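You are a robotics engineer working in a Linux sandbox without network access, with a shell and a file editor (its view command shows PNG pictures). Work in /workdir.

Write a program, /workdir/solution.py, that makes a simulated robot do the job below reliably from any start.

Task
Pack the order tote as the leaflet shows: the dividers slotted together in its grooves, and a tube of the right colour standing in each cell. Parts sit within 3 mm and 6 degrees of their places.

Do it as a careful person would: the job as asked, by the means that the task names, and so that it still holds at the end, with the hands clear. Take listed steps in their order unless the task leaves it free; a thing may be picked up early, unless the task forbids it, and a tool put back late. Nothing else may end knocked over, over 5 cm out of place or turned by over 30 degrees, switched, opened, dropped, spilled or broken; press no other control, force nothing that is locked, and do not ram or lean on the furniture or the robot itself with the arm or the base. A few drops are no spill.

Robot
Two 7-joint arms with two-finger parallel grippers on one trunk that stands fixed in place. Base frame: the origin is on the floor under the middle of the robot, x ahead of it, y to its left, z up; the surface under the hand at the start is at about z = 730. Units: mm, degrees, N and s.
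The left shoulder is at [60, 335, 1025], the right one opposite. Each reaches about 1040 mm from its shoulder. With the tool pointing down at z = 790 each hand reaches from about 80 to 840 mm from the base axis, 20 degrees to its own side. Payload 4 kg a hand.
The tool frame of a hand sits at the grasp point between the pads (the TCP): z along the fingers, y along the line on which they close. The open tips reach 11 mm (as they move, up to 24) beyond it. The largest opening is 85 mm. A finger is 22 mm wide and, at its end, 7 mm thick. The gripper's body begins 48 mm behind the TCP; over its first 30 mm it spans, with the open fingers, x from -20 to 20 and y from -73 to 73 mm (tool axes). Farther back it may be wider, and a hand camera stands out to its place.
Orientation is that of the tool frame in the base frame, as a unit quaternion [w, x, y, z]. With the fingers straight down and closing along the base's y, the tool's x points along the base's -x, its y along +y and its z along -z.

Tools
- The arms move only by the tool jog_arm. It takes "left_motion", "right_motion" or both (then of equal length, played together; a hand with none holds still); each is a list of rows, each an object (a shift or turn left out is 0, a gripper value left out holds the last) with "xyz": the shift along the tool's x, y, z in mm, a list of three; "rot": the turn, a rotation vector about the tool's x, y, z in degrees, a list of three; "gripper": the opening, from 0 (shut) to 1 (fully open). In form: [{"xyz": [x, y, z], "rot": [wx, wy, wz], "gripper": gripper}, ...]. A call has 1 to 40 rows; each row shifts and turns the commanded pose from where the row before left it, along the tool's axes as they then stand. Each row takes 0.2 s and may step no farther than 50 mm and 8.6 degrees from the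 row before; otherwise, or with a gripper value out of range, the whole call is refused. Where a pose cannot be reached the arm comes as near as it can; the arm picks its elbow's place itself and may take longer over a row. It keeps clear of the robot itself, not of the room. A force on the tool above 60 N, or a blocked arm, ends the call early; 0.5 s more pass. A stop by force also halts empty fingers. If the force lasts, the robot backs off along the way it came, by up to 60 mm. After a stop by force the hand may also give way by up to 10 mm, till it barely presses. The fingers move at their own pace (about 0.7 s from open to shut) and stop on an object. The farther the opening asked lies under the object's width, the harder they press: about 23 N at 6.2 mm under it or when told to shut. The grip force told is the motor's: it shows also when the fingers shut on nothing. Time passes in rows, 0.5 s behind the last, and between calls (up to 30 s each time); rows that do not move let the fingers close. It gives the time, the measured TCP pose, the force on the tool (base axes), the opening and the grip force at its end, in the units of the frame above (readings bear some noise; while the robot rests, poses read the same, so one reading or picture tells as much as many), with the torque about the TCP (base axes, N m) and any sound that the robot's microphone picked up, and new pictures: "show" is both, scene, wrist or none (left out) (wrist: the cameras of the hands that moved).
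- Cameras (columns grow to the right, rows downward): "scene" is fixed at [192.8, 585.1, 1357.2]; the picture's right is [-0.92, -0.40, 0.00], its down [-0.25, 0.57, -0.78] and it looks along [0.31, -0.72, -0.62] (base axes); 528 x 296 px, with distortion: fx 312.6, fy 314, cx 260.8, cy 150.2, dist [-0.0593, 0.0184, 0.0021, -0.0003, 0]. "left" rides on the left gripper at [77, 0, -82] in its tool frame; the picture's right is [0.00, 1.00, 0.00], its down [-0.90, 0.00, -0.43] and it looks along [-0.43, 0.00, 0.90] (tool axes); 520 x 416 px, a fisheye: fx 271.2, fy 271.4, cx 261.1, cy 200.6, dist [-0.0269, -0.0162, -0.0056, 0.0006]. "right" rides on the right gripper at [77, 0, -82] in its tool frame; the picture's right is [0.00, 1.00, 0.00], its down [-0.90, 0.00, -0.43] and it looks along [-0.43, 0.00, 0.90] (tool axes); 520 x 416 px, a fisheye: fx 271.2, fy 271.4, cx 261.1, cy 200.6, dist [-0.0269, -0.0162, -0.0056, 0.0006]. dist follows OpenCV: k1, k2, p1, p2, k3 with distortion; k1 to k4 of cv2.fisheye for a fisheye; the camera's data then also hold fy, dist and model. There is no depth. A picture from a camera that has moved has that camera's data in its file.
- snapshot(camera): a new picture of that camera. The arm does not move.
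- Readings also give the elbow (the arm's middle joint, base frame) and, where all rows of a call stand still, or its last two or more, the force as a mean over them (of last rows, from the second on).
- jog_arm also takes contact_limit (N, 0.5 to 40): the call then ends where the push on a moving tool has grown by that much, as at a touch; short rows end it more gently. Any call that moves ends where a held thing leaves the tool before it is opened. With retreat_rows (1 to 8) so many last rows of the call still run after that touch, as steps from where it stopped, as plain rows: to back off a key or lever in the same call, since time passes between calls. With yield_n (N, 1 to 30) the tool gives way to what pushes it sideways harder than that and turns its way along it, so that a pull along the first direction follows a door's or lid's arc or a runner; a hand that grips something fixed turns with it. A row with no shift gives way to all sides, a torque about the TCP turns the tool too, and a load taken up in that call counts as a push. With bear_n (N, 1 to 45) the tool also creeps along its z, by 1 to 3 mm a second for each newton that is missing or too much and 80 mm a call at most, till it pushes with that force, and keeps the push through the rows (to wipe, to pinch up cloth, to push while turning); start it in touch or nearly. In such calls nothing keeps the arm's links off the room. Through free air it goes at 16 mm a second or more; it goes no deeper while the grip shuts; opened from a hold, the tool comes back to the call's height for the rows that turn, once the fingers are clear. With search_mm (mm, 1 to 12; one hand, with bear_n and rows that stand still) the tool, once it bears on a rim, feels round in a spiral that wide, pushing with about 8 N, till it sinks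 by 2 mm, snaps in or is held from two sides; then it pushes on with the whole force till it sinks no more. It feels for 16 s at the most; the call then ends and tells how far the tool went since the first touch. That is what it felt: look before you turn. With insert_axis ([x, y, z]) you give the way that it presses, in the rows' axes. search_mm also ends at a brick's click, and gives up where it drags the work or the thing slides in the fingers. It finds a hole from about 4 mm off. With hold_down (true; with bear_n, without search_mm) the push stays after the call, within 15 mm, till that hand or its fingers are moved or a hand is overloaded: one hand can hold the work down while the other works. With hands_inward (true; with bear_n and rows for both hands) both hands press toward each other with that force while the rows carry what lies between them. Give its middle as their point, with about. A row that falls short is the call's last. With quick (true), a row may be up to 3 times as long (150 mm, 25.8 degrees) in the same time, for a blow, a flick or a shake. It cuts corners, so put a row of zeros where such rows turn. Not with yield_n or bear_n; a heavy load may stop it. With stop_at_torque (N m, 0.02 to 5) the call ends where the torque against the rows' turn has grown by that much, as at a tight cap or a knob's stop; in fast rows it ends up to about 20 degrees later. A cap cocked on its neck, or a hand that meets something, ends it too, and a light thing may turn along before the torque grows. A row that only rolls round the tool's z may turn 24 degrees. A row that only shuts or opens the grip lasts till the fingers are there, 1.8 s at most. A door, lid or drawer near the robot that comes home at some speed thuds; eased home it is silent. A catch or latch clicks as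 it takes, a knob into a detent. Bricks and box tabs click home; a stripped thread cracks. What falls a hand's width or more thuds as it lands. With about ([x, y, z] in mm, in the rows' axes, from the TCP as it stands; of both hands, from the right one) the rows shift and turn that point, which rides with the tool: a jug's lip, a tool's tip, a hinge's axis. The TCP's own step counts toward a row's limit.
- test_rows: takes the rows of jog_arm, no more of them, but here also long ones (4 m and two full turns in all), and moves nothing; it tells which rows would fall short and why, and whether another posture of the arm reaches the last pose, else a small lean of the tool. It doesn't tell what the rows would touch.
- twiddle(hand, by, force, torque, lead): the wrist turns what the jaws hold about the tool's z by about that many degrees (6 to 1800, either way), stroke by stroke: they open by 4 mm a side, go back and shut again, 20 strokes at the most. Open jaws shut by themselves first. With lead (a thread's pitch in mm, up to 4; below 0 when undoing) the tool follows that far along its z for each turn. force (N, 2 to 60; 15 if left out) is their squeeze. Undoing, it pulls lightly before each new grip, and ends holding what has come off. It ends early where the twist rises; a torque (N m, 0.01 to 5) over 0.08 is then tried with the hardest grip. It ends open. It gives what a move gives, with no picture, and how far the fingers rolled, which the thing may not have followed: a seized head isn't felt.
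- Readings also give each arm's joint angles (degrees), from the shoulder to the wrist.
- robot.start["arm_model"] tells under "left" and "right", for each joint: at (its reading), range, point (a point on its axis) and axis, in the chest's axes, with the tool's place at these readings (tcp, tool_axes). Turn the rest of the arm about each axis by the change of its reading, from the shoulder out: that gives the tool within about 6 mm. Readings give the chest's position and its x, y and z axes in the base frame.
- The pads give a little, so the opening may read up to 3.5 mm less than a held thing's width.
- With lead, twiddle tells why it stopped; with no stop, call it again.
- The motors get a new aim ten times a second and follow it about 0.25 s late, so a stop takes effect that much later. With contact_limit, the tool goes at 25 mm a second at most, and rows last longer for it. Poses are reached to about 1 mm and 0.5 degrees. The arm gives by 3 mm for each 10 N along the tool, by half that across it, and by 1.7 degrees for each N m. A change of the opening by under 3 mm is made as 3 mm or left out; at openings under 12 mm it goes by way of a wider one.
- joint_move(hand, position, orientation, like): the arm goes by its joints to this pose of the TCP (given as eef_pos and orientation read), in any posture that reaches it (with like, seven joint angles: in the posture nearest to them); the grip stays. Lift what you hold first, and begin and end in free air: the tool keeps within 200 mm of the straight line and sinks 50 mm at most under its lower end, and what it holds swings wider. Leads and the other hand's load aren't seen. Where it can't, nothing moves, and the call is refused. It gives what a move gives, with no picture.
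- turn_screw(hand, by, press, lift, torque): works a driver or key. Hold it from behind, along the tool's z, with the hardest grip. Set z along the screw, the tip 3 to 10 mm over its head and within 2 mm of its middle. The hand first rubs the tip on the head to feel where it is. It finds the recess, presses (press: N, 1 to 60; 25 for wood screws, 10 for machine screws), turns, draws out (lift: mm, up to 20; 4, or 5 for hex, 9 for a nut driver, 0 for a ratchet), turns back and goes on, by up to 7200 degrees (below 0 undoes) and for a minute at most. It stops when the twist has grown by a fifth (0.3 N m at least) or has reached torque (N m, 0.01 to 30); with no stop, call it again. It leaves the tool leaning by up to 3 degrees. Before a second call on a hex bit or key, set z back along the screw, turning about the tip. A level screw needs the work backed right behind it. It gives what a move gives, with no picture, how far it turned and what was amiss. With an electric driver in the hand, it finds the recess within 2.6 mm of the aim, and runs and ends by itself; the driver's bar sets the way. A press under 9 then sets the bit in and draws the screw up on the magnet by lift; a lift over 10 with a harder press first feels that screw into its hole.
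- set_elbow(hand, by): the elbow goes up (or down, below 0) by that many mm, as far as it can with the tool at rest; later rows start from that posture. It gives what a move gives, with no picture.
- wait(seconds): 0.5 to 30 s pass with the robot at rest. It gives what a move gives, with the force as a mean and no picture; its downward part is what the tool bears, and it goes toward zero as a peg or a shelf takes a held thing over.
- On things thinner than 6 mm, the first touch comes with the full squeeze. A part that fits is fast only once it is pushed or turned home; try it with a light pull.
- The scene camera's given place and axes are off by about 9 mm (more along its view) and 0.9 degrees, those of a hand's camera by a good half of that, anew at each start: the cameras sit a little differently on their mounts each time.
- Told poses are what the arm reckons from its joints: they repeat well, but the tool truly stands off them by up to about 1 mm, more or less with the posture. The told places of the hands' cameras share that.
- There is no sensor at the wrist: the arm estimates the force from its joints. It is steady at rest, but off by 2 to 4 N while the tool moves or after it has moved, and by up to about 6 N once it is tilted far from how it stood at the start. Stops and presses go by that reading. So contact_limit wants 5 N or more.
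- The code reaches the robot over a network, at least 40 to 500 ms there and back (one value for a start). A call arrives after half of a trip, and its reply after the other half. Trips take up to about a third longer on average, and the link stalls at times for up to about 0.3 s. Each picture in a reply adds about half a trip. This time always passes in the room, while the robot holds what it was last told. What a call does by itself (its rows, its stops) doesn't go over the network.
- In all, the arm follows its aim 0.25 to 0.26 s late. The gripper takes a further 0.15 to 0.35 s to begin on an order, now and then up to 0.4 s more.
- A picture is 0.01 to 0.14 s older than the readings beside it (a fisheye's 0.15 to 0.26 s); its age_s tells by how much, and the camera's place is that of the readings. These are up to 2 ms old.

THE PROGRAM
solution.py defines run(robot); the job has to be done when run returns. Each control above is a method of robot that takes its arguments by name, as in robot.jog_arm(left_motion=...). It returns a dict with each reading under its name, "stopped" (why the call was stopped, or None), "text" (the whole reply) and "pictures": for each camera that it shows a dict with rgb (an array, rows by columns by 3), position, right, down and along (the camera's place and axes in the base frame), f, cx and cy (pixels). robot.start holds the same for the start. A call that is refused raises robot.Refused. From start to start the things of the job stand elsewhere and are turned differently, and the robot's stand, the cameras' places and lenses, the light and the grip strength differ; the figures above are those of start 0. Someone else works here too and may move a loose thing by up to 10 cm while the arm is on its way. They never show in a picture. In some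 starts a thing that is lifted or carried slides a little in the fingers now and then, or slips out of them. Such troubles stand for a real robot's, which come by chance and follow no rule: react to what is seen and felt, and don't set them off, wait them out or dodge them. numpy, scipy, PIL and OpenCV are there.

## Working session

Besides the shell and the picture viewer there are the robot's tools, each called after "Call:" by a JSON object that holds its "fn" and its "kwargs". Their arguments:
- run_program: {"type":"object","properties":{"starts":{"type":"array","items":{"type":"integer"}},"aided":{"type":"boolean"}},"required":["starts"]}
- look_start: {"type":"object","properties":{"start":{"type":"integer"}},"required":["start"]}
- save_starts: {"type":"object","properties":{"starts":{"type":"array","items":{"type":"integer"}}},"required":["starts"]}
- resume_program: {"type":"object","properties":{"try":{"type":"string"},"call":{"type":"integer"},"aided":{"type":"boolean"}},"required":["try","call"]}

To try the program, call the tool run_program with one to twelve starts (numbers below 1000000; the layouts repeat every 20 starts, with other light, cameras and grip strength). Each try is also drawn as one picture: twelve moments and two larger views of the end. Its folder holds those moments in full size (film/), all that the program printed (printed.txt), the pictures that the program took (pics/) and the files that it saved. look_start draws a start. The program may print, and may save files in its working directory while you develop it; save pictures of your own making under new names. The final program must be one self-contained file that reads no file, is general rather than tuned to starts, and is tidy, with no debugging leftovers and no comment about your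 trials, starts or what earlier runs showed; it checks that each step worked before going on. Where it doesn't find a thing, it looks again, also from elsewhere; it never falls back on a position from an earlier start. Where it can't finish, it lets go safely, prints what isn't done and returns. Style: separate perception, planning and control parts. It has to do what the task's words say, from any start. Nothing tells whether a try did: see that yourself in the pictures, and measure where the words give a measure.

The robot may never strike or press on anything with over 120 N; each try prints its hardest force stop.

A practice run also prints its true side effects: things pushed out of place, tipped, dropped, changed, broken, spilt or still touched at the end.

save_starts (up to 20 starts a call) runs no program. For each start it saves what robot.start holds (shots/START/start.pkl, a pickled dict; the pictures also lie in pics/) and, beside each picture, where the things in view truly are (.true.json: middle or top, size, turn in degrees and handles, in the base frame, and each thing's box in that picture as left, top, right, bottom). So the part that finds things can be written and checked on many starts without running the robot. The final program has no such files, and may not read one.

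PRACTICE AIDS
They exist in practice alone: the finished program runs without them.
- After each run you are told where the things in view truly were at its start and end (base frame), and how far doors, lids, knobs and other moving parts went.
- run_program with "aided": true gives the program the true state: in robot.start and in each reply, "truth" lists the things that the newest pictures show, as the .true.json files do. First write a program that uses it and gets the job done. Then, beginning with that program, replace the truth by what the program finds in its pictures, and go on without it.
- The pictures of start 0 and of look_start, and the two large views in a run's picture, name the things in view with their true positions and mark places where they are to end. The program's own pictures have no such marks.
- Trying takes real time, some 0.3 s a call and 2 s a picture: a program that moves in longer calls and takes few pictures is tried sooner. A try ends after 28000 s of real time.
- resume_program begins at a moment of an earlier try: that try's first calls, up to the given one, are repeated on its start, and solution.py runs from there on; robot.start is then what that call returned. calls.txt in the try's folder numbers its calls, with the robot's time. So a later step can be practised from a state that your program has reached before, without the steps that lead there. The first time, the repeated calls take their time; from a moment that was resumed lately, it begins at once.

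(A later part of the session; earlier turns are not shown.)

View /workdir/viz/a.png

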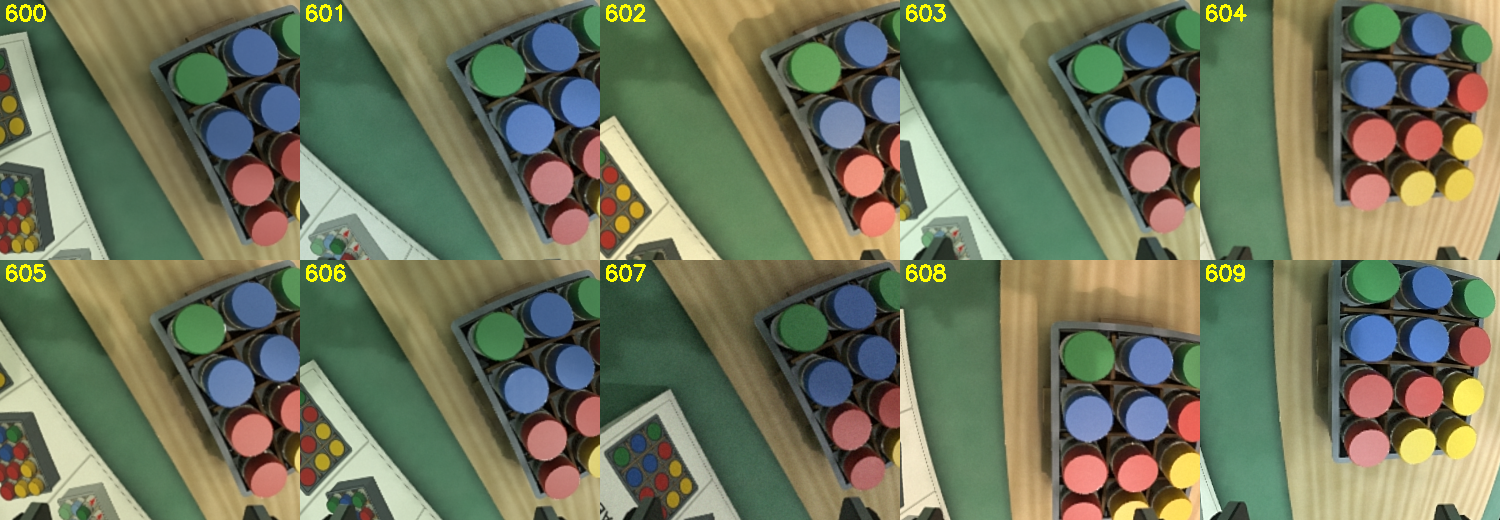

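View /workdir/runs/029_start609/film.png

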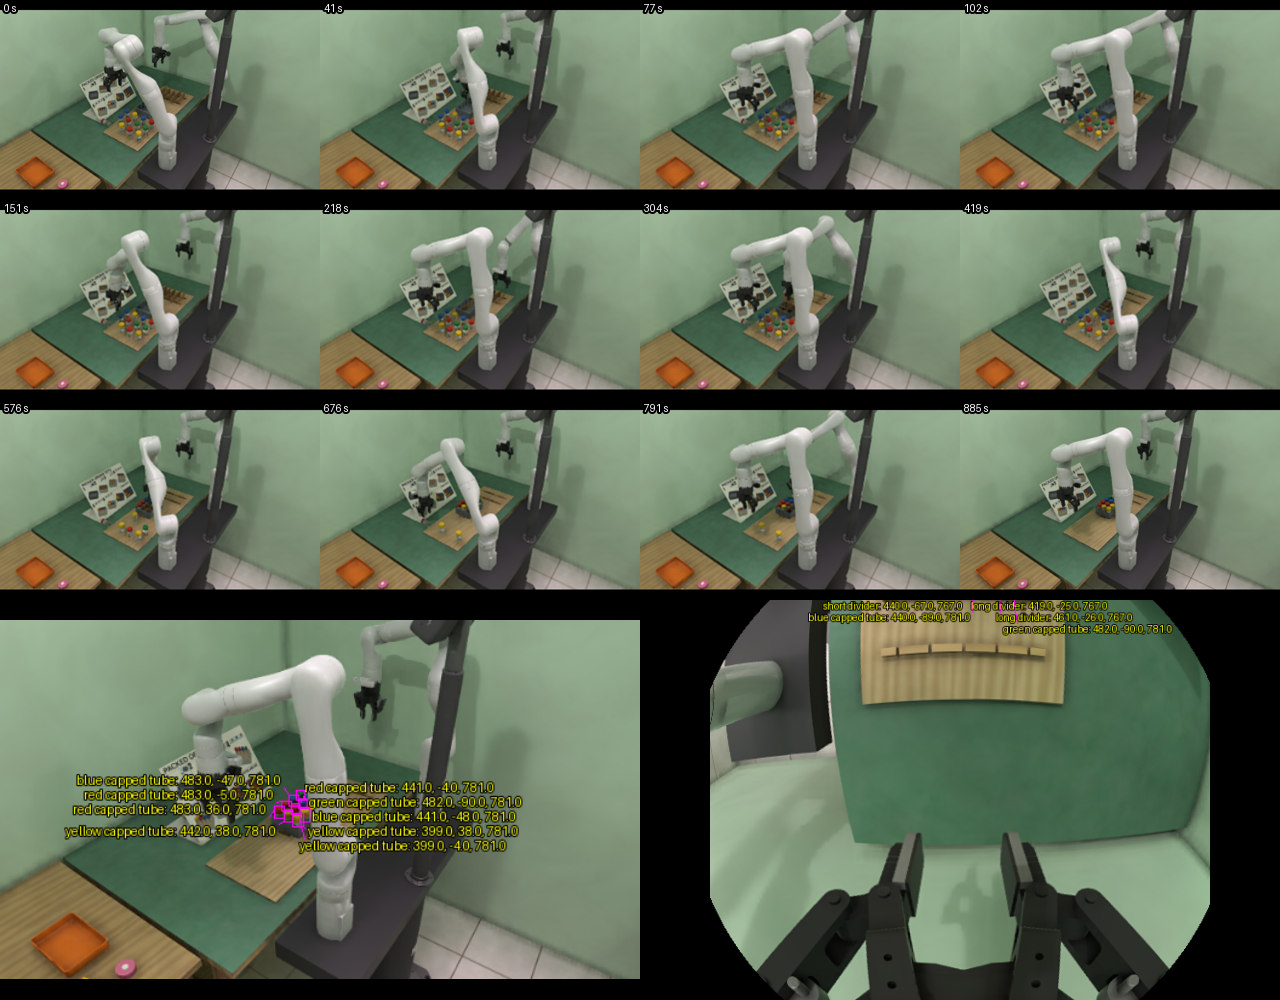

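Call:
{"fn": "run_program", "kwargs": {"starts": [610,611,612,613,614,615,616,617,618,619]}}

```text
start 610: the program ran to its end; ended at 744 s after 317 calls; force stops 0; side effects: none; picture: runs/030_start610/film.png
truly, at the start (base frame, mm): long divider middle [410.0, -325.0, 763.0], turned -90.0 degrees; long divider middle [545.0, -325.0, 763.0], turned -90.0 degrees; short divider middle [365.0, -325.0, 763.0], turned -90.0 degrees; short divider middle [455.0, -325.0, 763.0], turned -90.0 degrees; short divider middle [500.0, -325.0, 763.0], turned -90.0 degrees; red capped tube middle [560.0, 225.0, 777.0], turned -42.0 degrees; red capped tube middle [420.0, 226.0, 777.0], turned -55.0 degrees; blue capped tube middle [419.0, 88.0, 777.0], turned -34.0 degrees; green capped tube middle [419.0, 156.0, 777.0], turned -77.0 degrees; yellow capped tube middle [492.0, 89.0, 777.0], turned -70.0 degrees; red capped tube middle [490.0, 160.0, 777.0], turned -91.0 degrees; blue capped tube middle [562.0, 90.0, 777.0], turned -108.0 degrees; blue capped tube middle [560.0, 159.0, 777.0], turned -73.0 degrees; yellow capped tube middle [350.0, 224.0, 777.0], turned -118.0 degrees; yellow capped tube middle [490.0, 224.0, 777.0], turned -69.0 degrees; red capped tube middle [349.0, 90.0, 777.0], turned -67.0 degrees
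truly, at the end (base frame, mm): long divider middle [470.0, -75.0, 767.0], turned -90.0 degrees; long divider middle [512.0, -75.0, 767.0], turned -90.0 degrees; short divider middle [491.0, -117.0, 767.0], turned 0.0 degrees; short divider middle [491.0, -75.0, 767.0], turned 0.0 degrees; short divider middle [491.0, -33.0, 767.0], turned 0.0 degrees; red capped tube middle [492.0, -54.0, 781.0], turned -72.0 degrees; red capped tube middle [449.0, -96.0, 781.0], turned -86.0 degrees; blue capped tube middle [491.0, -138.0, 781.0], turned -49.0 degrees; green capped tube middle [534.0, -138.0, 781.0], turned -92.0 degrees; yellow capped tube middle [492.0, -12.0, 781.0], turned -85.0 degrees; red capped tube middle [533.0, -53.0, 781.0], turned -106.0 degrees; blue capped tube middle [534.0, -96.0, 781.0], turned -123.0 degrees; blue capped tube middle [491.0, -97.0, 781.0], turned -103.0 degrees; yellow capped tube middle [450.0, -12.0, 781.0], turned -133.0 degrees; yellow capped tube middle [449.0, -52.0, 781.0], turned -99.0 degrees; red capped tube middle [534.0, -12.0, 781.0], turned -67.0 degrees
The tote is packed.

start 611: the program ran to its end; ended at 701 s after 290 calls; force stops 0; side effects: none; picture: runs/030_start611/film.png
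truly, at the start (base frame, mm): long divider middle [460.0, -175.0, 763.0], turned -90.0 degrees; long divider middle [595.0, -175.0, 763.0], turned -90.0 degrees; short divider middle [415.0, -175.0, 763.0], turned -90.0 degrees; short divider middle [505.0, -175.0, 763.0], turned -90.0 degrees; short divider middle [550.0, -175.0, 763.0], turned -90.0 degrees; red capped tube middle [610.0, 375.0, 777.0], turned -42.0 degrees; red capped tube middle [470.0, 376.0, 777.0], turned -55.0 degrees; blue capped tube middle [469.0, 238.0, 777.0], turned -34.0 degrees; green capped tube middle [469.0, 306.0, 777.0], turned -77.0 degrees; yellow capped tube middle [542.0, 239.0, 777.0], turned -70.0 degrees; red capped tube middle [540.0, 309.0, 777.0], turned -91.0 degrees; blue capped tube middle [612.0, 240.0, 777.0], turned -108.0 degrees; blue capped tube middle [610.0, 309.0, 777.0], turned -73.0 degrees; yellow capped tube middle [400.0, 374.0, 777.0], turned -118.0 degrees; yellow capped tube middle [540.0, 374.0, 777.0], turned -69.0 degrees; red capped tube middle [399.0, 240.0, 777.0], turned -67.0 degrees
truly, at the end (base frame, mm): long divider middle [520.0, 76.0, 767.0], turned -90.0 degrees; long divider middle [562.0, 76.0, 767.0], turned -90.0 degrees; short divider middle [541.0, 34.0, 767.0], turned 1.0 degrees; short divider middle [541.0, 76.0, 767.0], turned 0.0 degrees; short divider middle [540.0, 118.0, 767.0], turned 0.0 degrees; red capped tube middle [541.0, 96.0, 781.0], turned -72.0 degrees; red capped tube middle [499.0, 54.0, 781.0], turned -101.0 degrees; blue capped tube middle [542.0, 12.0, 781.0], turned -64.0 degrees; green capped tube middle [583.0, 12.0, 781.0], turned -107.0 degrees; yellow capped tube middle [540.0, 139.0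, 781.0], turned -85.0 degrees; red capped tube middle [583.0, 98.0, 781.0], turned -106.0 degrees; blue capped tube middle [583.0, 56.0, 781.0], turned -123.0 degrees; blue capped tube middle [541.0, 55.0, 781.0], turned -101.0 degrees; yellow capped tube middle [499.0, 138.0, 781.0], turned -147.0 degrees; yellow capped tube middle [500.0, 97.0, 781.0], turned -98.0 degrees; red capped tube middle [582.0, 140.0, 781.0], turned -64.0 degrees
The tote is packed.

start 612: the program ran to its end; ended at 676 s after 347 calls; force stops 0; side effects: none; picture: runs/030_start612/film.png
truly, at the start (base frame, mm): long divider middle [360.0, -275.0, 763.0], turned -90.0 degrees; long divider middle [495.0, -275.0, 763.0], turned -90.0 degrees; short divider middle [315.0, -275.0, 763.0], turned -90.0 degrees; short divider middle [405.0, -275.0, 763.0], turned -90.0 degrees; short divider middle [450.0, -275.0, 763.0], turned -90.0 degrees; red capped tube middle [527.0, 271.0, 777.0], turned -38.0 degrees; red capped tube middle [370.0, 276.0, 777.0], turned -55.0 degrees; blue capped tube middle [369.0, 138.0, 777.0], turned -34.0 degrees; green capped tube middle [369.0, 206.0, 777.0], turned -77.0 degrees; yellow capped tube middle [442.0, 139.0, 777.0], turned -70.0 degrees; red capped tube middle [440.0, 209.0, 777.0], turned -91.0 degrees; blue capped tube middle [512.0, 140.0, 777.0], turned -108.0 degrees; blue capped tube middle [510.0, 209.0, 777.0], turned -73.0 degrees; yellow capped tube middle [300.0, 274.0, 777.0], turned -118.0 degrees; yellow capped tube middle [440.0, 274.0, 777.0], turned -69.0 degrees; red capped tube middle [299.0, 140.0, 777.0], turned -67.0 degrees
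truly, at the end (base frame, mm): long divider middle [419.0, -25.0, 767.0], turned -91.0 degrees; long divider middle [461.0, -26.0, 767.0], turned -91.0 degrees; short divider middle [439.0, -67.0, 767.0], turned -1.0 degrees; short divider middle [439.0, -25.0, 767.0], turned -1.0 degrees; short divider middle [440.0, 17.0, 767.0], turned -1.0 degrees; red capped tube middle [482.0, 38.0, 781.0], turned -69.0 degrees; red capped tube middle [398.0, -46.0, 781.0], turned -87.0 degrees; blue capped tube middle [438.0, -88.0, 781.0], turned -50.0 degrees; green capped tube middle [480.0, -90.0, 781.0], turned -94.0 degrees; yellow capped tube middle [440.0, 37.0, 781.0], turned -86.0 degrees; red capped tube middle [482.0, -5.0, 781.0], turned -109.0 degrees; blue capped tube middle [482.0, -48.0, 781.0], turned -124.0 degrees; blue capped tube middle [440.0, -47.0, 781.0], turned -104.0 degrees; yellow capped tube middle [398.0, -4.0, 781.0], turned -149.0 degrees; yellow capped tube middle [399.0, 39.0, 781.0], turned 66.0 degrees; red capped tube middle [440.0, -4.0, 781.0], turned -61.0 degrees
Setback: a yellow tube slipped out of the left hand.
The tote is packed.

start 613: the program ran to its end; ended at 603 s after 305 calls; force stops 0; side effects: none; picture: runs/030_start613/film.png
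truly, at the start (base frame, mm): long divider middle [360.0, -225.0, 763.0], turned -90.0 degrees; long divider middle [495.0, -225.0, 763.0], turned -90.0 degrees; short divider middle [315.0, -225.0, 763.0], turned -90.0 degrees; short divider middle [405.0, -225.0, 763.0], turned -90.0 degrees; short divider middle [450.0, -225.0, 763.0], turned -90.0 degrees; red capped tube middle [613.0, 279.0, 768.0], turned 84.0 degrees; red capped tube middle [370.0, 326.0, 777.0], turned -55.0 degrees; blue capped tube middle [369.0, 188.0, 777.0], turned -34.0 degrees; green capped tube middle [369.0, 256.0, 777.0], turned -77.0 degrees; yellow capped tube middle [432.0, 158.0, 777.0], turned 46.0 degrees; red capped tube middle [440.0, 260.0, 777.0], turned -91.0 degrees; blue capped tube middle [512.0, 190.0, 777.0], turned -108.0 degrees; blue capped tube middle [510.0, 259.0, 777.0], turned -73.0 degrees; yellow capped tube middle [300.0, 324.0, 777.0], turned -118.0 degrees; yellow capped tube middle [440.0, 324.0, 777.0], turned -69.0 degrees; red capped tube middle [299.0, 190.0, 777.0], turned -67.0 degrees
truly, at the end (base frame, mm): long divider middle [420.0, 25.0, 767.0], turned -90.0 degrees; long divider middle [462.0, 25.0, 767.0], turned -90.0 degrees; short divider middle [440.0, -17.0, 767.0], turned 0.0 degrees; short divider middle [441.0, 26.0, 767.0], turned 0.0 degrees; short divider middle [440.0, 67.0, 767.0], turned 0.0 degrees; red capped tube middle [483.0, 88.0, 781.0], turned 54.0 degrees; red capped tube middle [441.0, 47.0, 781.0], turned -86.0 degrees; blue capped tube middle [440.0, -38.0, 781.0], turned -49.0 degrees; green capped tube middle [482.0, -38.0, 781.0], turned -107.0 degrees; yellow capped tube middle [441.0, 89.0, 781.0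], turned 46.0 degrees; red capped tube middle [482.0, 47.0, 781.0], turned -121.0 degrees; blue capped tube middle [483.0, 4.0, 781.0], turned -124.0 degrees; blue capped tube middle [441.0, 4.0, 781.0], turned -103.0 degrees; yellow capped tube middle [400.0, 89.0, 781.0], turned -148.0 degrees; yellow capped tube middle [399.0, 47.0, 781.0], turned -114.0 degrees; red capped tube middle [400.0, 4.0, 781.0], turned -83.0 degrees
The tote is packed.

start 614: the program ran to its end; ended at 579 s after 295 calls; force stops 0; side effects: none; picture: runs/030_start614/film.png
truly, at the start (base frame, mm): long divider middle [360.0, -175.0, 763.0], turned -90.0 degrees; long divider middle [495.0, -175.0, 763.0], turned -90.0 degrees; short divider middle [315.0, -175.0, 763.0], turned -90.0 degrees; short divider middle [405.0, -175.0, 763.0], turned -90.0 degrees; short divider middle [450.0, -175.0, 763.0], turned -90.0 degrees; red capped tube middle [510.0, 375.0, 777.0], turned -42.0 degrees; red capped tube middle [370.0, 376.0, 777.0], turned -55.0 degrees; blue capped tube middle [369.0, 238.0, 777.0], turned -34.0 degrees; green capped tube middle [369.0, 306.0, 777.0], turned -77.0 degrees; yellow capped tube middle [446.0, 214.0, 777.0], turned -85.0 degrees; red capped tube middle [440.0, 310.0, 777.0], turned -91.0 degrees; blue capped tube middle [512.0, 240.0, 777.0], turned -108.0 degrees; blue capped tube middle [510.0, 309.0, 777.0], turned -73.0 degrees; yellow capped tube middle [300.0, 374.0, 777.0], turned -118.0 degrees; yellow capped tube middle [440.0, 374.0, 777.0], turned -69.0 degrees; red capped tube middle [299.0, 240.0, 777.0], turned -67.0 degrees
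truly, at the end (base frame, mm): long divider middle [419.0, 75.0, 767.0], turned -90.0 degrees; long divider middle [461.0, 75.0, 767.0], turned -90.0 degrees; short divider middle [440.0, 34.0, 767.0], turned 0.0 degrees; short divider middle [439.0, 76.0, 767.0], turned 0.0 degrees; short divider middle [440.0, 118.0, 767.0], turned 0.0 degrees; red capped tube middle [482.0, 139.0, 781.0], turned -71.0 degrees; red capped tube middle [441.0, 97.0, 781.0], turned -101.0 degrees; blue capped tube middle [441.0, 13.0, 781.0], turned -64.0 degrees; green capped tube middle [482.0, 13.0, 781.0], turned -107.0 degrees; yellow capped tube middle [440.0, 138.0, 781.0], turned -101.0 degrees; red capped tube middle [482.0, 96.0, 781.0], turned -121.0 degrees; blue capped tube middle [483.0, 54.0, 781.0], turned -123.0 degrees; blue capped tube middle [441.0, 55.0, 781.0], turned -103.0 degrees; yellow capped tube middle [398.0, 138.0, 781.0], turned -163.0 degrees; yellow capped tube middle [399.0, 96.0, 781.0], turned -114.0 degrees; red capped tube middle [399.0, 54.0, 781.0], turned -82.0 degrees
The tote is packed.

start 615: the program ran to its end; ended at 610 s after 308 calls; force stops 0; side effects: none; picture: runs/030_start615/film.png
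truly, at the start (base frame, mm): long divider middle [360.0, -275.0, 763.0], turned -90.0 degrees; long divider middle [495.0, -275.0, 763.0], turned -90.0 degrees; short divider middle [315.0, -275.0, 763.0], turned -90.0 degrees; short divider middle [405.0, -275.0, 763.0], turned -90.0 degrees; short divider middle [450.0, -275.0, 763.0], turned -90.0 degrees; red capped tube middle [510.0, 275.0, 777.0], turned -42.0 degrees; red capped tube middle [370.0, 276.0, 777.0], turned -55.0 degrees; blue capped tube middle [369.0, 138.0, 777.0], turned -34.0 degrees; green capped tube middle [369.0, 206.0, 777.0], turned -77.0 degrees; yellow capped tube middle [442.0, 139.0, 777.0], turned -70.0 degrees; red capped tube middle [440.0, 209.0, 777.0], turned -91.0 degrees; blue capped tube middle [512.0, 140.0, 777.0], turned -108.0 degrees; blue capped tube middle [510.0, 209.0, 777.0], turned -73.0 degrees; yellow capped tube middle [300.0, 274.0, 777.0], turned -118.0 degrees; yellow capped tube middle [440.0, 274.0, 777.0], turned -69.0 degrees; red capped tube middle [299.0, 140.0, 777.0], turned -67.0 degrees
truly, at the end (base frame, mm): long divider middle [419.0, -24.0, 767.0], turned -90.0 degrees; long divider middle [461.0, -24.0, 767.0], turned -90.0 degrees; short divider middle [440.0, -66.0, 767.0], turned 0.0 degrees; short divider middle [440.0, -25.0, 767.0], turned 0.0 degrees; short divider middle [440.0, 17.0, 767.0], turned 0.0 degrees; red capped tube middle [482.0, 38.0, 781.0], turned -72.0 degrees; red capped tube middle [397.0, -45.0, 781.0], turned -100.0 degrees; blue capped tube middle [441.0, -88.0, 781.0], turned -49.0 degrees; green capped tube middle [482.0, -88.0, 781.0], turned -92.0 degrees; yellow capped tube middle [441.0, 38.0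, 781.0], turned -85.0 degrees; red capped tube middle [482.0, -3.0, 781.0], turned -106.0 degrees; blue capped tube middle [482.0, -45.0, 781.0], turned -123.0 degrees; blue capped tube middle [440.0, -45.0, 781.0], turned -103.0 degrees; yellow capped tube middle [398.0, 39.0, 781.0], turned -148.0 degrees; yellow capped tube middle [399.0, -3.0, 781.0], turned -99.0 degrees; red capped tube middle [440.0, -3.0, 781.0], turned -66.0 degrees
The tote is packed.

start 616: the program ran to its end; ended at 670 s after 322 calls; force stops 0; side effects: none; picture: runs/030_start616/film.png
truly, at the start (base frame, mm): long divider middle [360.0, -375.0, 763.0], turned -90.0 degrees; long divider middle [495.0, -375.0, 763.0], turned -90.0 degrees; short divider middle [315.0, -375.0, 763.0], turned -90.0 degrees; short divider middle [405.0, -375.0, 763.0], turned -90.0 degrees; short divider middle [450.0, -375.0, 763.0], turned -90.0 degrees; red capped tube middle [619.0, 201.0, 768.0], turned 99.0 degrees; red capped tube middle [370.0, 176.0, 777.0], turned -55.0 degrees; blue capped tube middle [369.0, 38.0, 777.0], turned -34.0 degrees; green capped tube middle [369.0, 106.0, 777.0], turned -77.0 degrees; yellow capped tube middle [442.0, 39.0, 777.0], turned -70.0 degrees; red capped tube middle [440.0, 110.0, 777.0], turned -91.0 degrees; blue capped tube middle [512.0, 40.0, 777.0], turned -108.0 degrees; blue capped tube middle [510.0, 109.0, 777.0], turned -73.0 degrees; yellow capped tube middle [300.0, 174.0, 777.0], turned -118.0 degrees; yellow capped tube middle [440.0, 174.0, 777.0], turned -69.0 degrees; red capped tube middle [299.0, 40.0, 777.0], turned -67.0 degrees
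truly, at the end (base frame, mm): long divider middle [420.0, -126.0, 767.0], turned -90.0 degrees; long divider middle [462.0, -126.0, 767.0], turned -90.0 degrees; short divider middle [441.0, -168.0, 767.0], turned 0.0 degrees; short divider middle [440.0, -126.0, 767.0], turned 0.0 degrees; short divider middle [440.0, -84.0, 767.0], turned 0.0 degrees; red capped tube middle [399.0, -147.0, 781.0], turned 54.0 degrees; red capped tube middle [441.0, -105.0, 781.0], turned -71.0 degrees; blue capped tube middle [441.0, -189.0, 781.0], turned -49.0 degrees; green capped tube middle [484.0, -189.0, 781.0], turned -92.0 degrees; yellow capped tube middle [442.0, -63.0, 781.0], turned -85.0 degrees; red capped tube middle [483.0, -105.0, 781.0], turned -106.0 degrees; blue capped tube middle [483.0, -147.0, 781.0], turned -124.0 degrees; blue capped tube middle [440.0, -148.0, 781.0], turned -103.0 degrees; yellow capped tube middle [399.0, -63.0, 781.0], turned -133.0 degrees; yellow capped tube middle [399.0, -105.0, 781.0], turned -100.0 degrees; red capped tube middle [484.0, -63.0, 781.0], turned -52.0 degrees
The tote is packed.

start 617: the program ran to its end; ended at 759 s after 340 calls; force stops 0; side effects: none; picture: runs/030_start617/film.png
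truly, at the start (base frame, mm): long divider middle [410.0, -275.0, 763.0], turned -90.0 degrees; long divider middle [545.0, -275.0, 763.0], turned -90.0 degrees; short divider middle [365.0, -275.0, 763.0], turned -90.0 degrees; short divider middle [455.0, -275.0, 763.0], turned -90.0 degrees; short divider middle [500.0, -275.0, 763.0], turned -90.0 degrees; red capped tube middle [667.0, 287.0, 768.0], turned -149.0 degrees; red capped tube middle [420.0, 276.0, 777.0], turned -55.0 degrees; blue capped tube middle [419.0, 138.0, 777.0], turned -34.0 degrees; green capped tube middle [419.0, 206.0, 777.0], turned -77.0 degrees; yellow capped tube middle [494.0, 101.0, 777.0], turned 44.0 degrees; red capped tube middle [490.0, 209.0, 777.0], turned -91.0 degrees; blue capped tube middle [562.0, 140.0, 777.0], turned -108.0 degrees; blue capped tube middle [560.0, 209.0, 777.0], turned -73.0 degrees; yellow capped tube middle [350.0, 274.0, 777.0], turned -118.0 degrees; yellow capped tube middle [490.0, 274.0, 777.0], turned -69.0 degrees; red capped tube middle [349.0, 140.0, 777.0], turned -67.0 degrees
truly, at the end (base frame, mm): long divider middle [470.0, -24.0, 767.0], turned -90.0 degrees; long divider middle [512.0, -25.0, 767.0], turned -90.0 degrees; short divider middle [491.0, -66.0, 767.0], turned 180.0 degrees; short divider middle [491.0, -25.0, 767.0], turned 0.0 degrees; short divider middle [491.0, 18.0, 767.0], turned -1.0 degrees; red capped tube middle [448.0, -45.0, 781.0], turned 165.0 degrees; red capped tube middle [490.0, -4.0, 781.0], turned -86.0 degrees; blue capped tube middle [491.0, -88.0, 781.0], turned -50.0 degrees; green capped tube middle [531.0, -89.0, 781.0], turned -100.0 degrees; yellow capped tube middle [492.0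, 39.0, 781.0], turned 29.0 degrees; red capped tube middle [534.0, -5.0, 781.0], turned -107.0 degrees; blue capped tube middle [533.0, -45.0, 781.0], turned -125.0 degrees; blue capped tube middle [491.0, -45.0, 781.0], turned -103.0 degrees; yellow capped tube middle [449.0, 38.0, 781.0], turned -149.0 degrees; yellow capped tube middle [449.0, -3.0, 781.0], turned -100.0 degrees; red capped tube middle [534.0, 38.0, 781.0], turned -68.0 degrees
Setback: a short divider slipped out of the right hand.
The tote is packed.

start 618: the program ran to its end; ended at 669 s after 304 calls; force stops 0; side effects: none; picture: runs/030_start618/film.png
truly, at the start (base frame, mm): long divider middle [410.0, -375.0, 763.0], turned -90.0 degrees; long divider middle [545.0, -375.0, 763.0], turned -90.0 degrees; short divider middle [365.0, -375.0, 763.0], turned -90.0 degrees; short divider middle [455.0, -375.0, 763.0], turned -90.0 degrees; short divider middle [500.0, -375.0, 763.0], turned -90.0 degrees; red capped tube middle [560.0, 175.0, 777.0], turned -42.0 degrees; red capped tube middle [420.0, 176.0, 777.0], turned -55.0 degrees; blue capped tube middle [419.0, 38.0, 777.0], turned -34.0 degrees; green capped tube middle [419.0, 106.0, 777.0], turned -77.0 degrees; yellow capped tube middle [492.0, 39.0, 777.0], turned -70.0 degrees; red capped tube middle [490.0, 110.0, 777.0], turned -91.0 degrees; blue capped tube middle [562.0, 40.0, 777.0], turned -108.0 degrees; blue capped tube middle [560.0, 109.0, 777.0], turned -73.0 degrees; yellow capped tube middle [350.0, 174.0, 777.0], turned -118.0 degrees; yellow capped tube middle [490.0, 174.0, 777.0], turned -69.0 degrees; red capped tube middle [349.0, 40.0, 777.0], turned -67.0 degrees
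truly, at the end (base frame, mm): long divider middle [470.0, -126.0, 767.0], turned -89.0 degrees; long divider middle [512.0, -125.0, 767.0], turned -89.0 degrees; short divider middle [492.0, -167.0, 767.0], turned 2.0 degrees; short divider middle [490.0, -125.0, 767.0], turned 2.0 degrees; short divider middle [489.0, -83.0, 767.0], turned 1.0 degrees; red capped tube middle [491.0, -104.0, 781.0], turned -71.0 degrees; red capped tube middle [450.0, -148.0, 781.0], turned -85.0 degrees; blue capped tube middle [493.0, -189.0, 781.0], turned -48.0 degrees; green capped tube middle [535.0, -187.0, 781.0], turned -76.0 degrees; yellow capped tube middle [489.0, -62.0, 781.0], turned -84.0 degrees; red capped tube middle [532.0, -103.0, 781.0], turned -104.0 degrees; blue capped tube middle [534.0, -144.0, 781.0], turned -122.0 degrees; blue capped tube middle [492.0, -147.0, 781.0], turned -101.0 degrees; yellow capped tube middle [447.0, -64.0, 781.0], turned -132.0 degrees; yellow capped tube middle [449.0, -105.0, 781.0], turned -98.0 degrees; red capped tube middle [531.0, -61.0, 781.0], turned -65.0 degrees
The tote is packed.

start 619: the program ran to its end; ended at 638 s after 305 calls; force stops 0; side effects: none; picture: runs/030_start619/film.png
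truly, at the start (base frame, mm): long divider middle [360.0, -275.0, 763.0], turned -90.0 degrees; long divider middle [495.0, -275.0, 763.0], turned -90.0 degrees; short divider middle [315.0, -275.0, 763.0], turned -90.0 degrees; short divider middle [405.0, -275.0, 763.0], turned -90.0 degrees; short divider middle [450.0, -275.0, 763.0], turned -90.0 degrees; red capped tube middle [510.0, 275.0, 777.0], turned -42.0 degrees; red capped tube middle [370.0, 276.0, 777.0], turned -55.0 degrees; blue capped tube middle [369.0, 138.0, 777.0], turned -34.0 degrees; green capped tube middle [369.0, 206.0, 777.0], turned -77.0 degrees; yellow capped tube middle [450.0, 131.0, 777.0], turned 58.0 degrees; red capped tube middle [440.0, 209.0, 777.0], turned -91.0 degrees; blue capped tube middle [512.0, 140.0, 777.0], turned -108.0 degrees; blue capped tube middle [510.0, 209.0, 777.0], turned -73.0 degrees; yellow capped tube middle [268.0, 269.0, 777.0], turned 95.0 degrees; yellow capped tube middle [440.0, 274.0, 777.0], turned -69.0 degrees; red capped tube middle [299.0, 140.0, 777.0], turned -67.0 degrees
truly, at the end (base frame, mm): long divider middle [418.0, -24.0, 767.0], turned -91.0 degrees; long divider middle [460.0, -25.0, 767.0], turned -91.0 degrees; short divider middle [438.0, -66.0, 767.0], turned -1.0 degrees; short divider middle [439.0, -24.0, 767.0], turned -2.0 degrees; short divider middle [440.0, 17.0, 767.0], turned -1.0 degrees; red capped tube middle [483.0, 37.0, 781.0], turned -73.0 degrees; red capped tube middle [397.0, -45.0, 781.0], turned -87.0 degrees; blue capped tube middle [438.0, -87.0, 781.0], turned -50.0 degrees; green capped tube middle [480.0, -89.0, 781.0], turned -94.0 degrees; yellow capped tube middle [441.0, 38.0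, 781.0], turned 41.0 degrees; red capped tube middle [482.0, -5.0, 781.0], turned -107.0 degrees; blue capped tube middle [481.0, -47.0, 781.0], turned -125.0 degrees; blue capped tube middle [439.0, -46.0, 781.0], turned -105.0 degrees; yellow capped tube middle [399.0, 40.0, 781.0], turned 78.0 degrees; yellow capped tube middle [398.0, -3.0, 781.0], turned -101.0 degrees; red capped tube middle [440.0, -3.0, 781.0], turned -68.0 degrees
The tote is packed.
```

```bash
cd /workdir && cmp solution.py dev/final_029.py && echo same; cat dev/ends.py; ls runs | tail -25
```

```text
same
import sys,glob,cv2,json,numpy as np
ims=[]
for d in sorted(glob.glob('/workdir/runs/'+sys.argv[1])):
    f=sorted(f for f in glob.glob(d+'/pics/*.png') if 'scene' not in f)[-int(sys.argv[2]) if len(sys.argv)>2 else -1]
    im=cv2.imread(f)[0:260,110:410].copy(); cv2.putText(im,d[-3:],(4,20),0,.7,(0,255,255),2); ims.append(im)
while len(ims)%5: ims.append(ims[0]*0)
cv2.imwrite('/workdir/viz/a.png',np.vstack([np.hstack(ims[i:i+5]) for i in range(0,len(ims),5)]))
028_start524
028_start527
028_start532
028_start535
028_start539
029_start600
029_start601
029_start602
029_start603
029_start604
029_start605
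029_start606
029_start607
029_start608
029_start609
030_start610
030_start611
030_start612
030_start613
030_start614
030_start615
030_start616
030_start617
030_start618
030_start619
```

```bash
cd /workdir && rm -f viz/a.png; sed -i 's/\[0:260,110:410\]/[0:300,80:440]/' dev/ends.py; python3 dev/ends.py '030_*'; ls runs/030_start618; ls runs/030_start618/film | head -20; cat runs/030_start618/printed.txt
```

```text
calls.txt
film
film.png
pics
printed.txt
solution.py
00_0s.png
01_30s.png
02_69s.png
03_94s.png
04_125s.png
05_159s.png
06_224s.png
07_279s.png
08_348s.png
09_431s.png
10_597s.png
11_669s.png
The tote is packed.
```

View /workdir/viz/a.png

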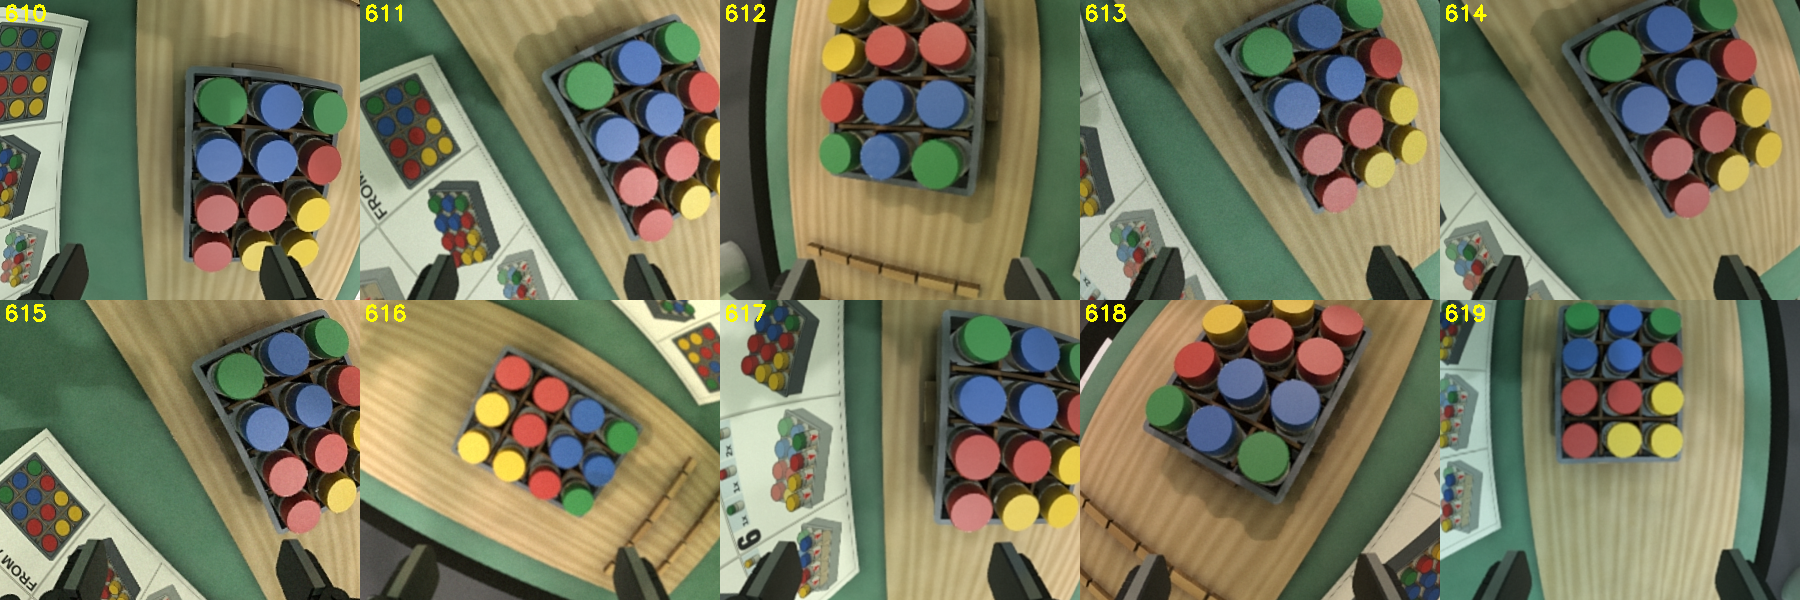

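View /workdir/runs/030_start618/film.png

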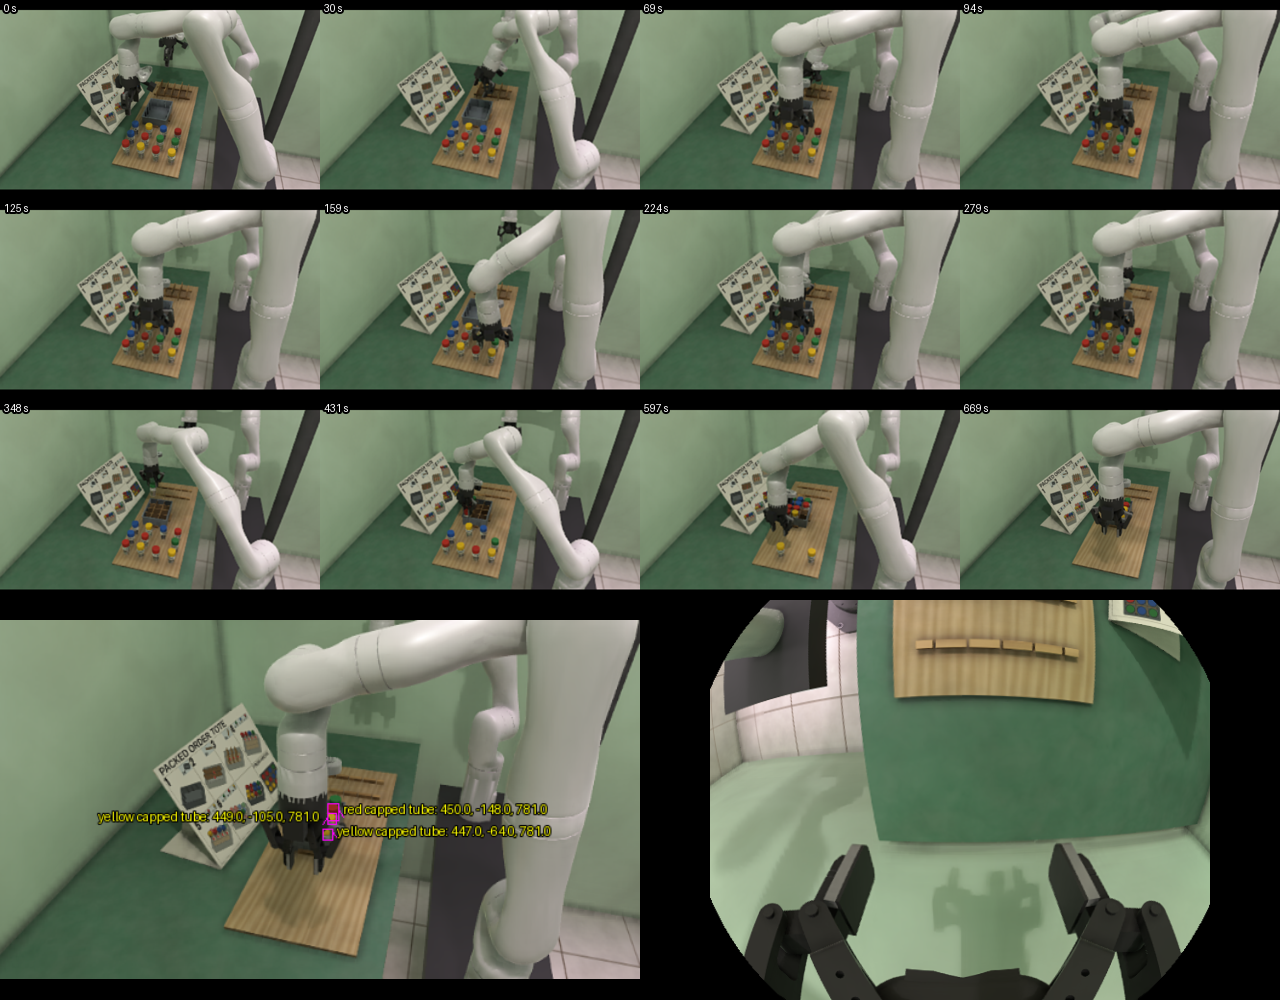

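```bash
cd /workdir && ls src dev; wc -l src/*; ls runs/030_start618/pics | tail -8; tail -5 runs/030_start618/calls.txt | cut -c1-300; ls shots | head -30
```

```text
dev:
ba.py
ba2.py
base.py
build.sh
cal9.pkl
cfg.py
drops.py
ed.py
ends.py
ev.sh
final_029.py
flats.py
geo.py
harness.py
lab.py
mont.py
proto.py
proto2.py
sb.sh
src_012
src_014
src_016
src_020
src_027
src_028
st.py
story.sh
story2.sh
stub.py
survey.py
t1.py
t10.py
t11.py
t2.py
t3.py
t4.py
t5.py
t6.py
t7.py
t8.py
t9.py
t_a.py
t_div.py
t_elbow.py
t_end.py
t_end2.py
t_fall.py
t_flat.py
t_ho.py
t_leaf.py
t_plan.py
t_tubes.py
trace.py
truth.py
x_flat.py

src:
00_head.py
01_setback.py
05_parts.py
10_geometry.py
12_model.py
20_views.py
21_tote.py
22_tubes.py
23_dividers.py
24_leaflet.py
25_observe.py
30_reach.py
32_plans.py
40_arm.py
41_packer.py
    18 src/00_head.py
    12 src/01_setback.py
    20 src/05_parts.py
    95 src/10_geometry.py
   247 src/12_model.py
   222 src/20_views.py
   108 src/21_tote.py
   162 src/22_tubes.py
   165 src/23_dividers.py
    78 src/24_leaflet.py
    94 src/25_observe.py
    72 src/30_reach.py
   440 src/32_plans.py
   118 src/40_arm.py
   401 src/41_packer.py
  2252 total
346_right.json
346_right.png
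347_right.json
347_right.png
348_right.json
348_right.png
349_right.json
349_right.png
300 658.4 s jog_arm
301 661.0 s jog_arm
302 663.2 s jog_arm
303 667.4 s jog_arm
304 669.3 s jog_arm
0
1
10
11
12
13
14
15
16
17
18
19
2
3
4
5
6
7
8
9
```

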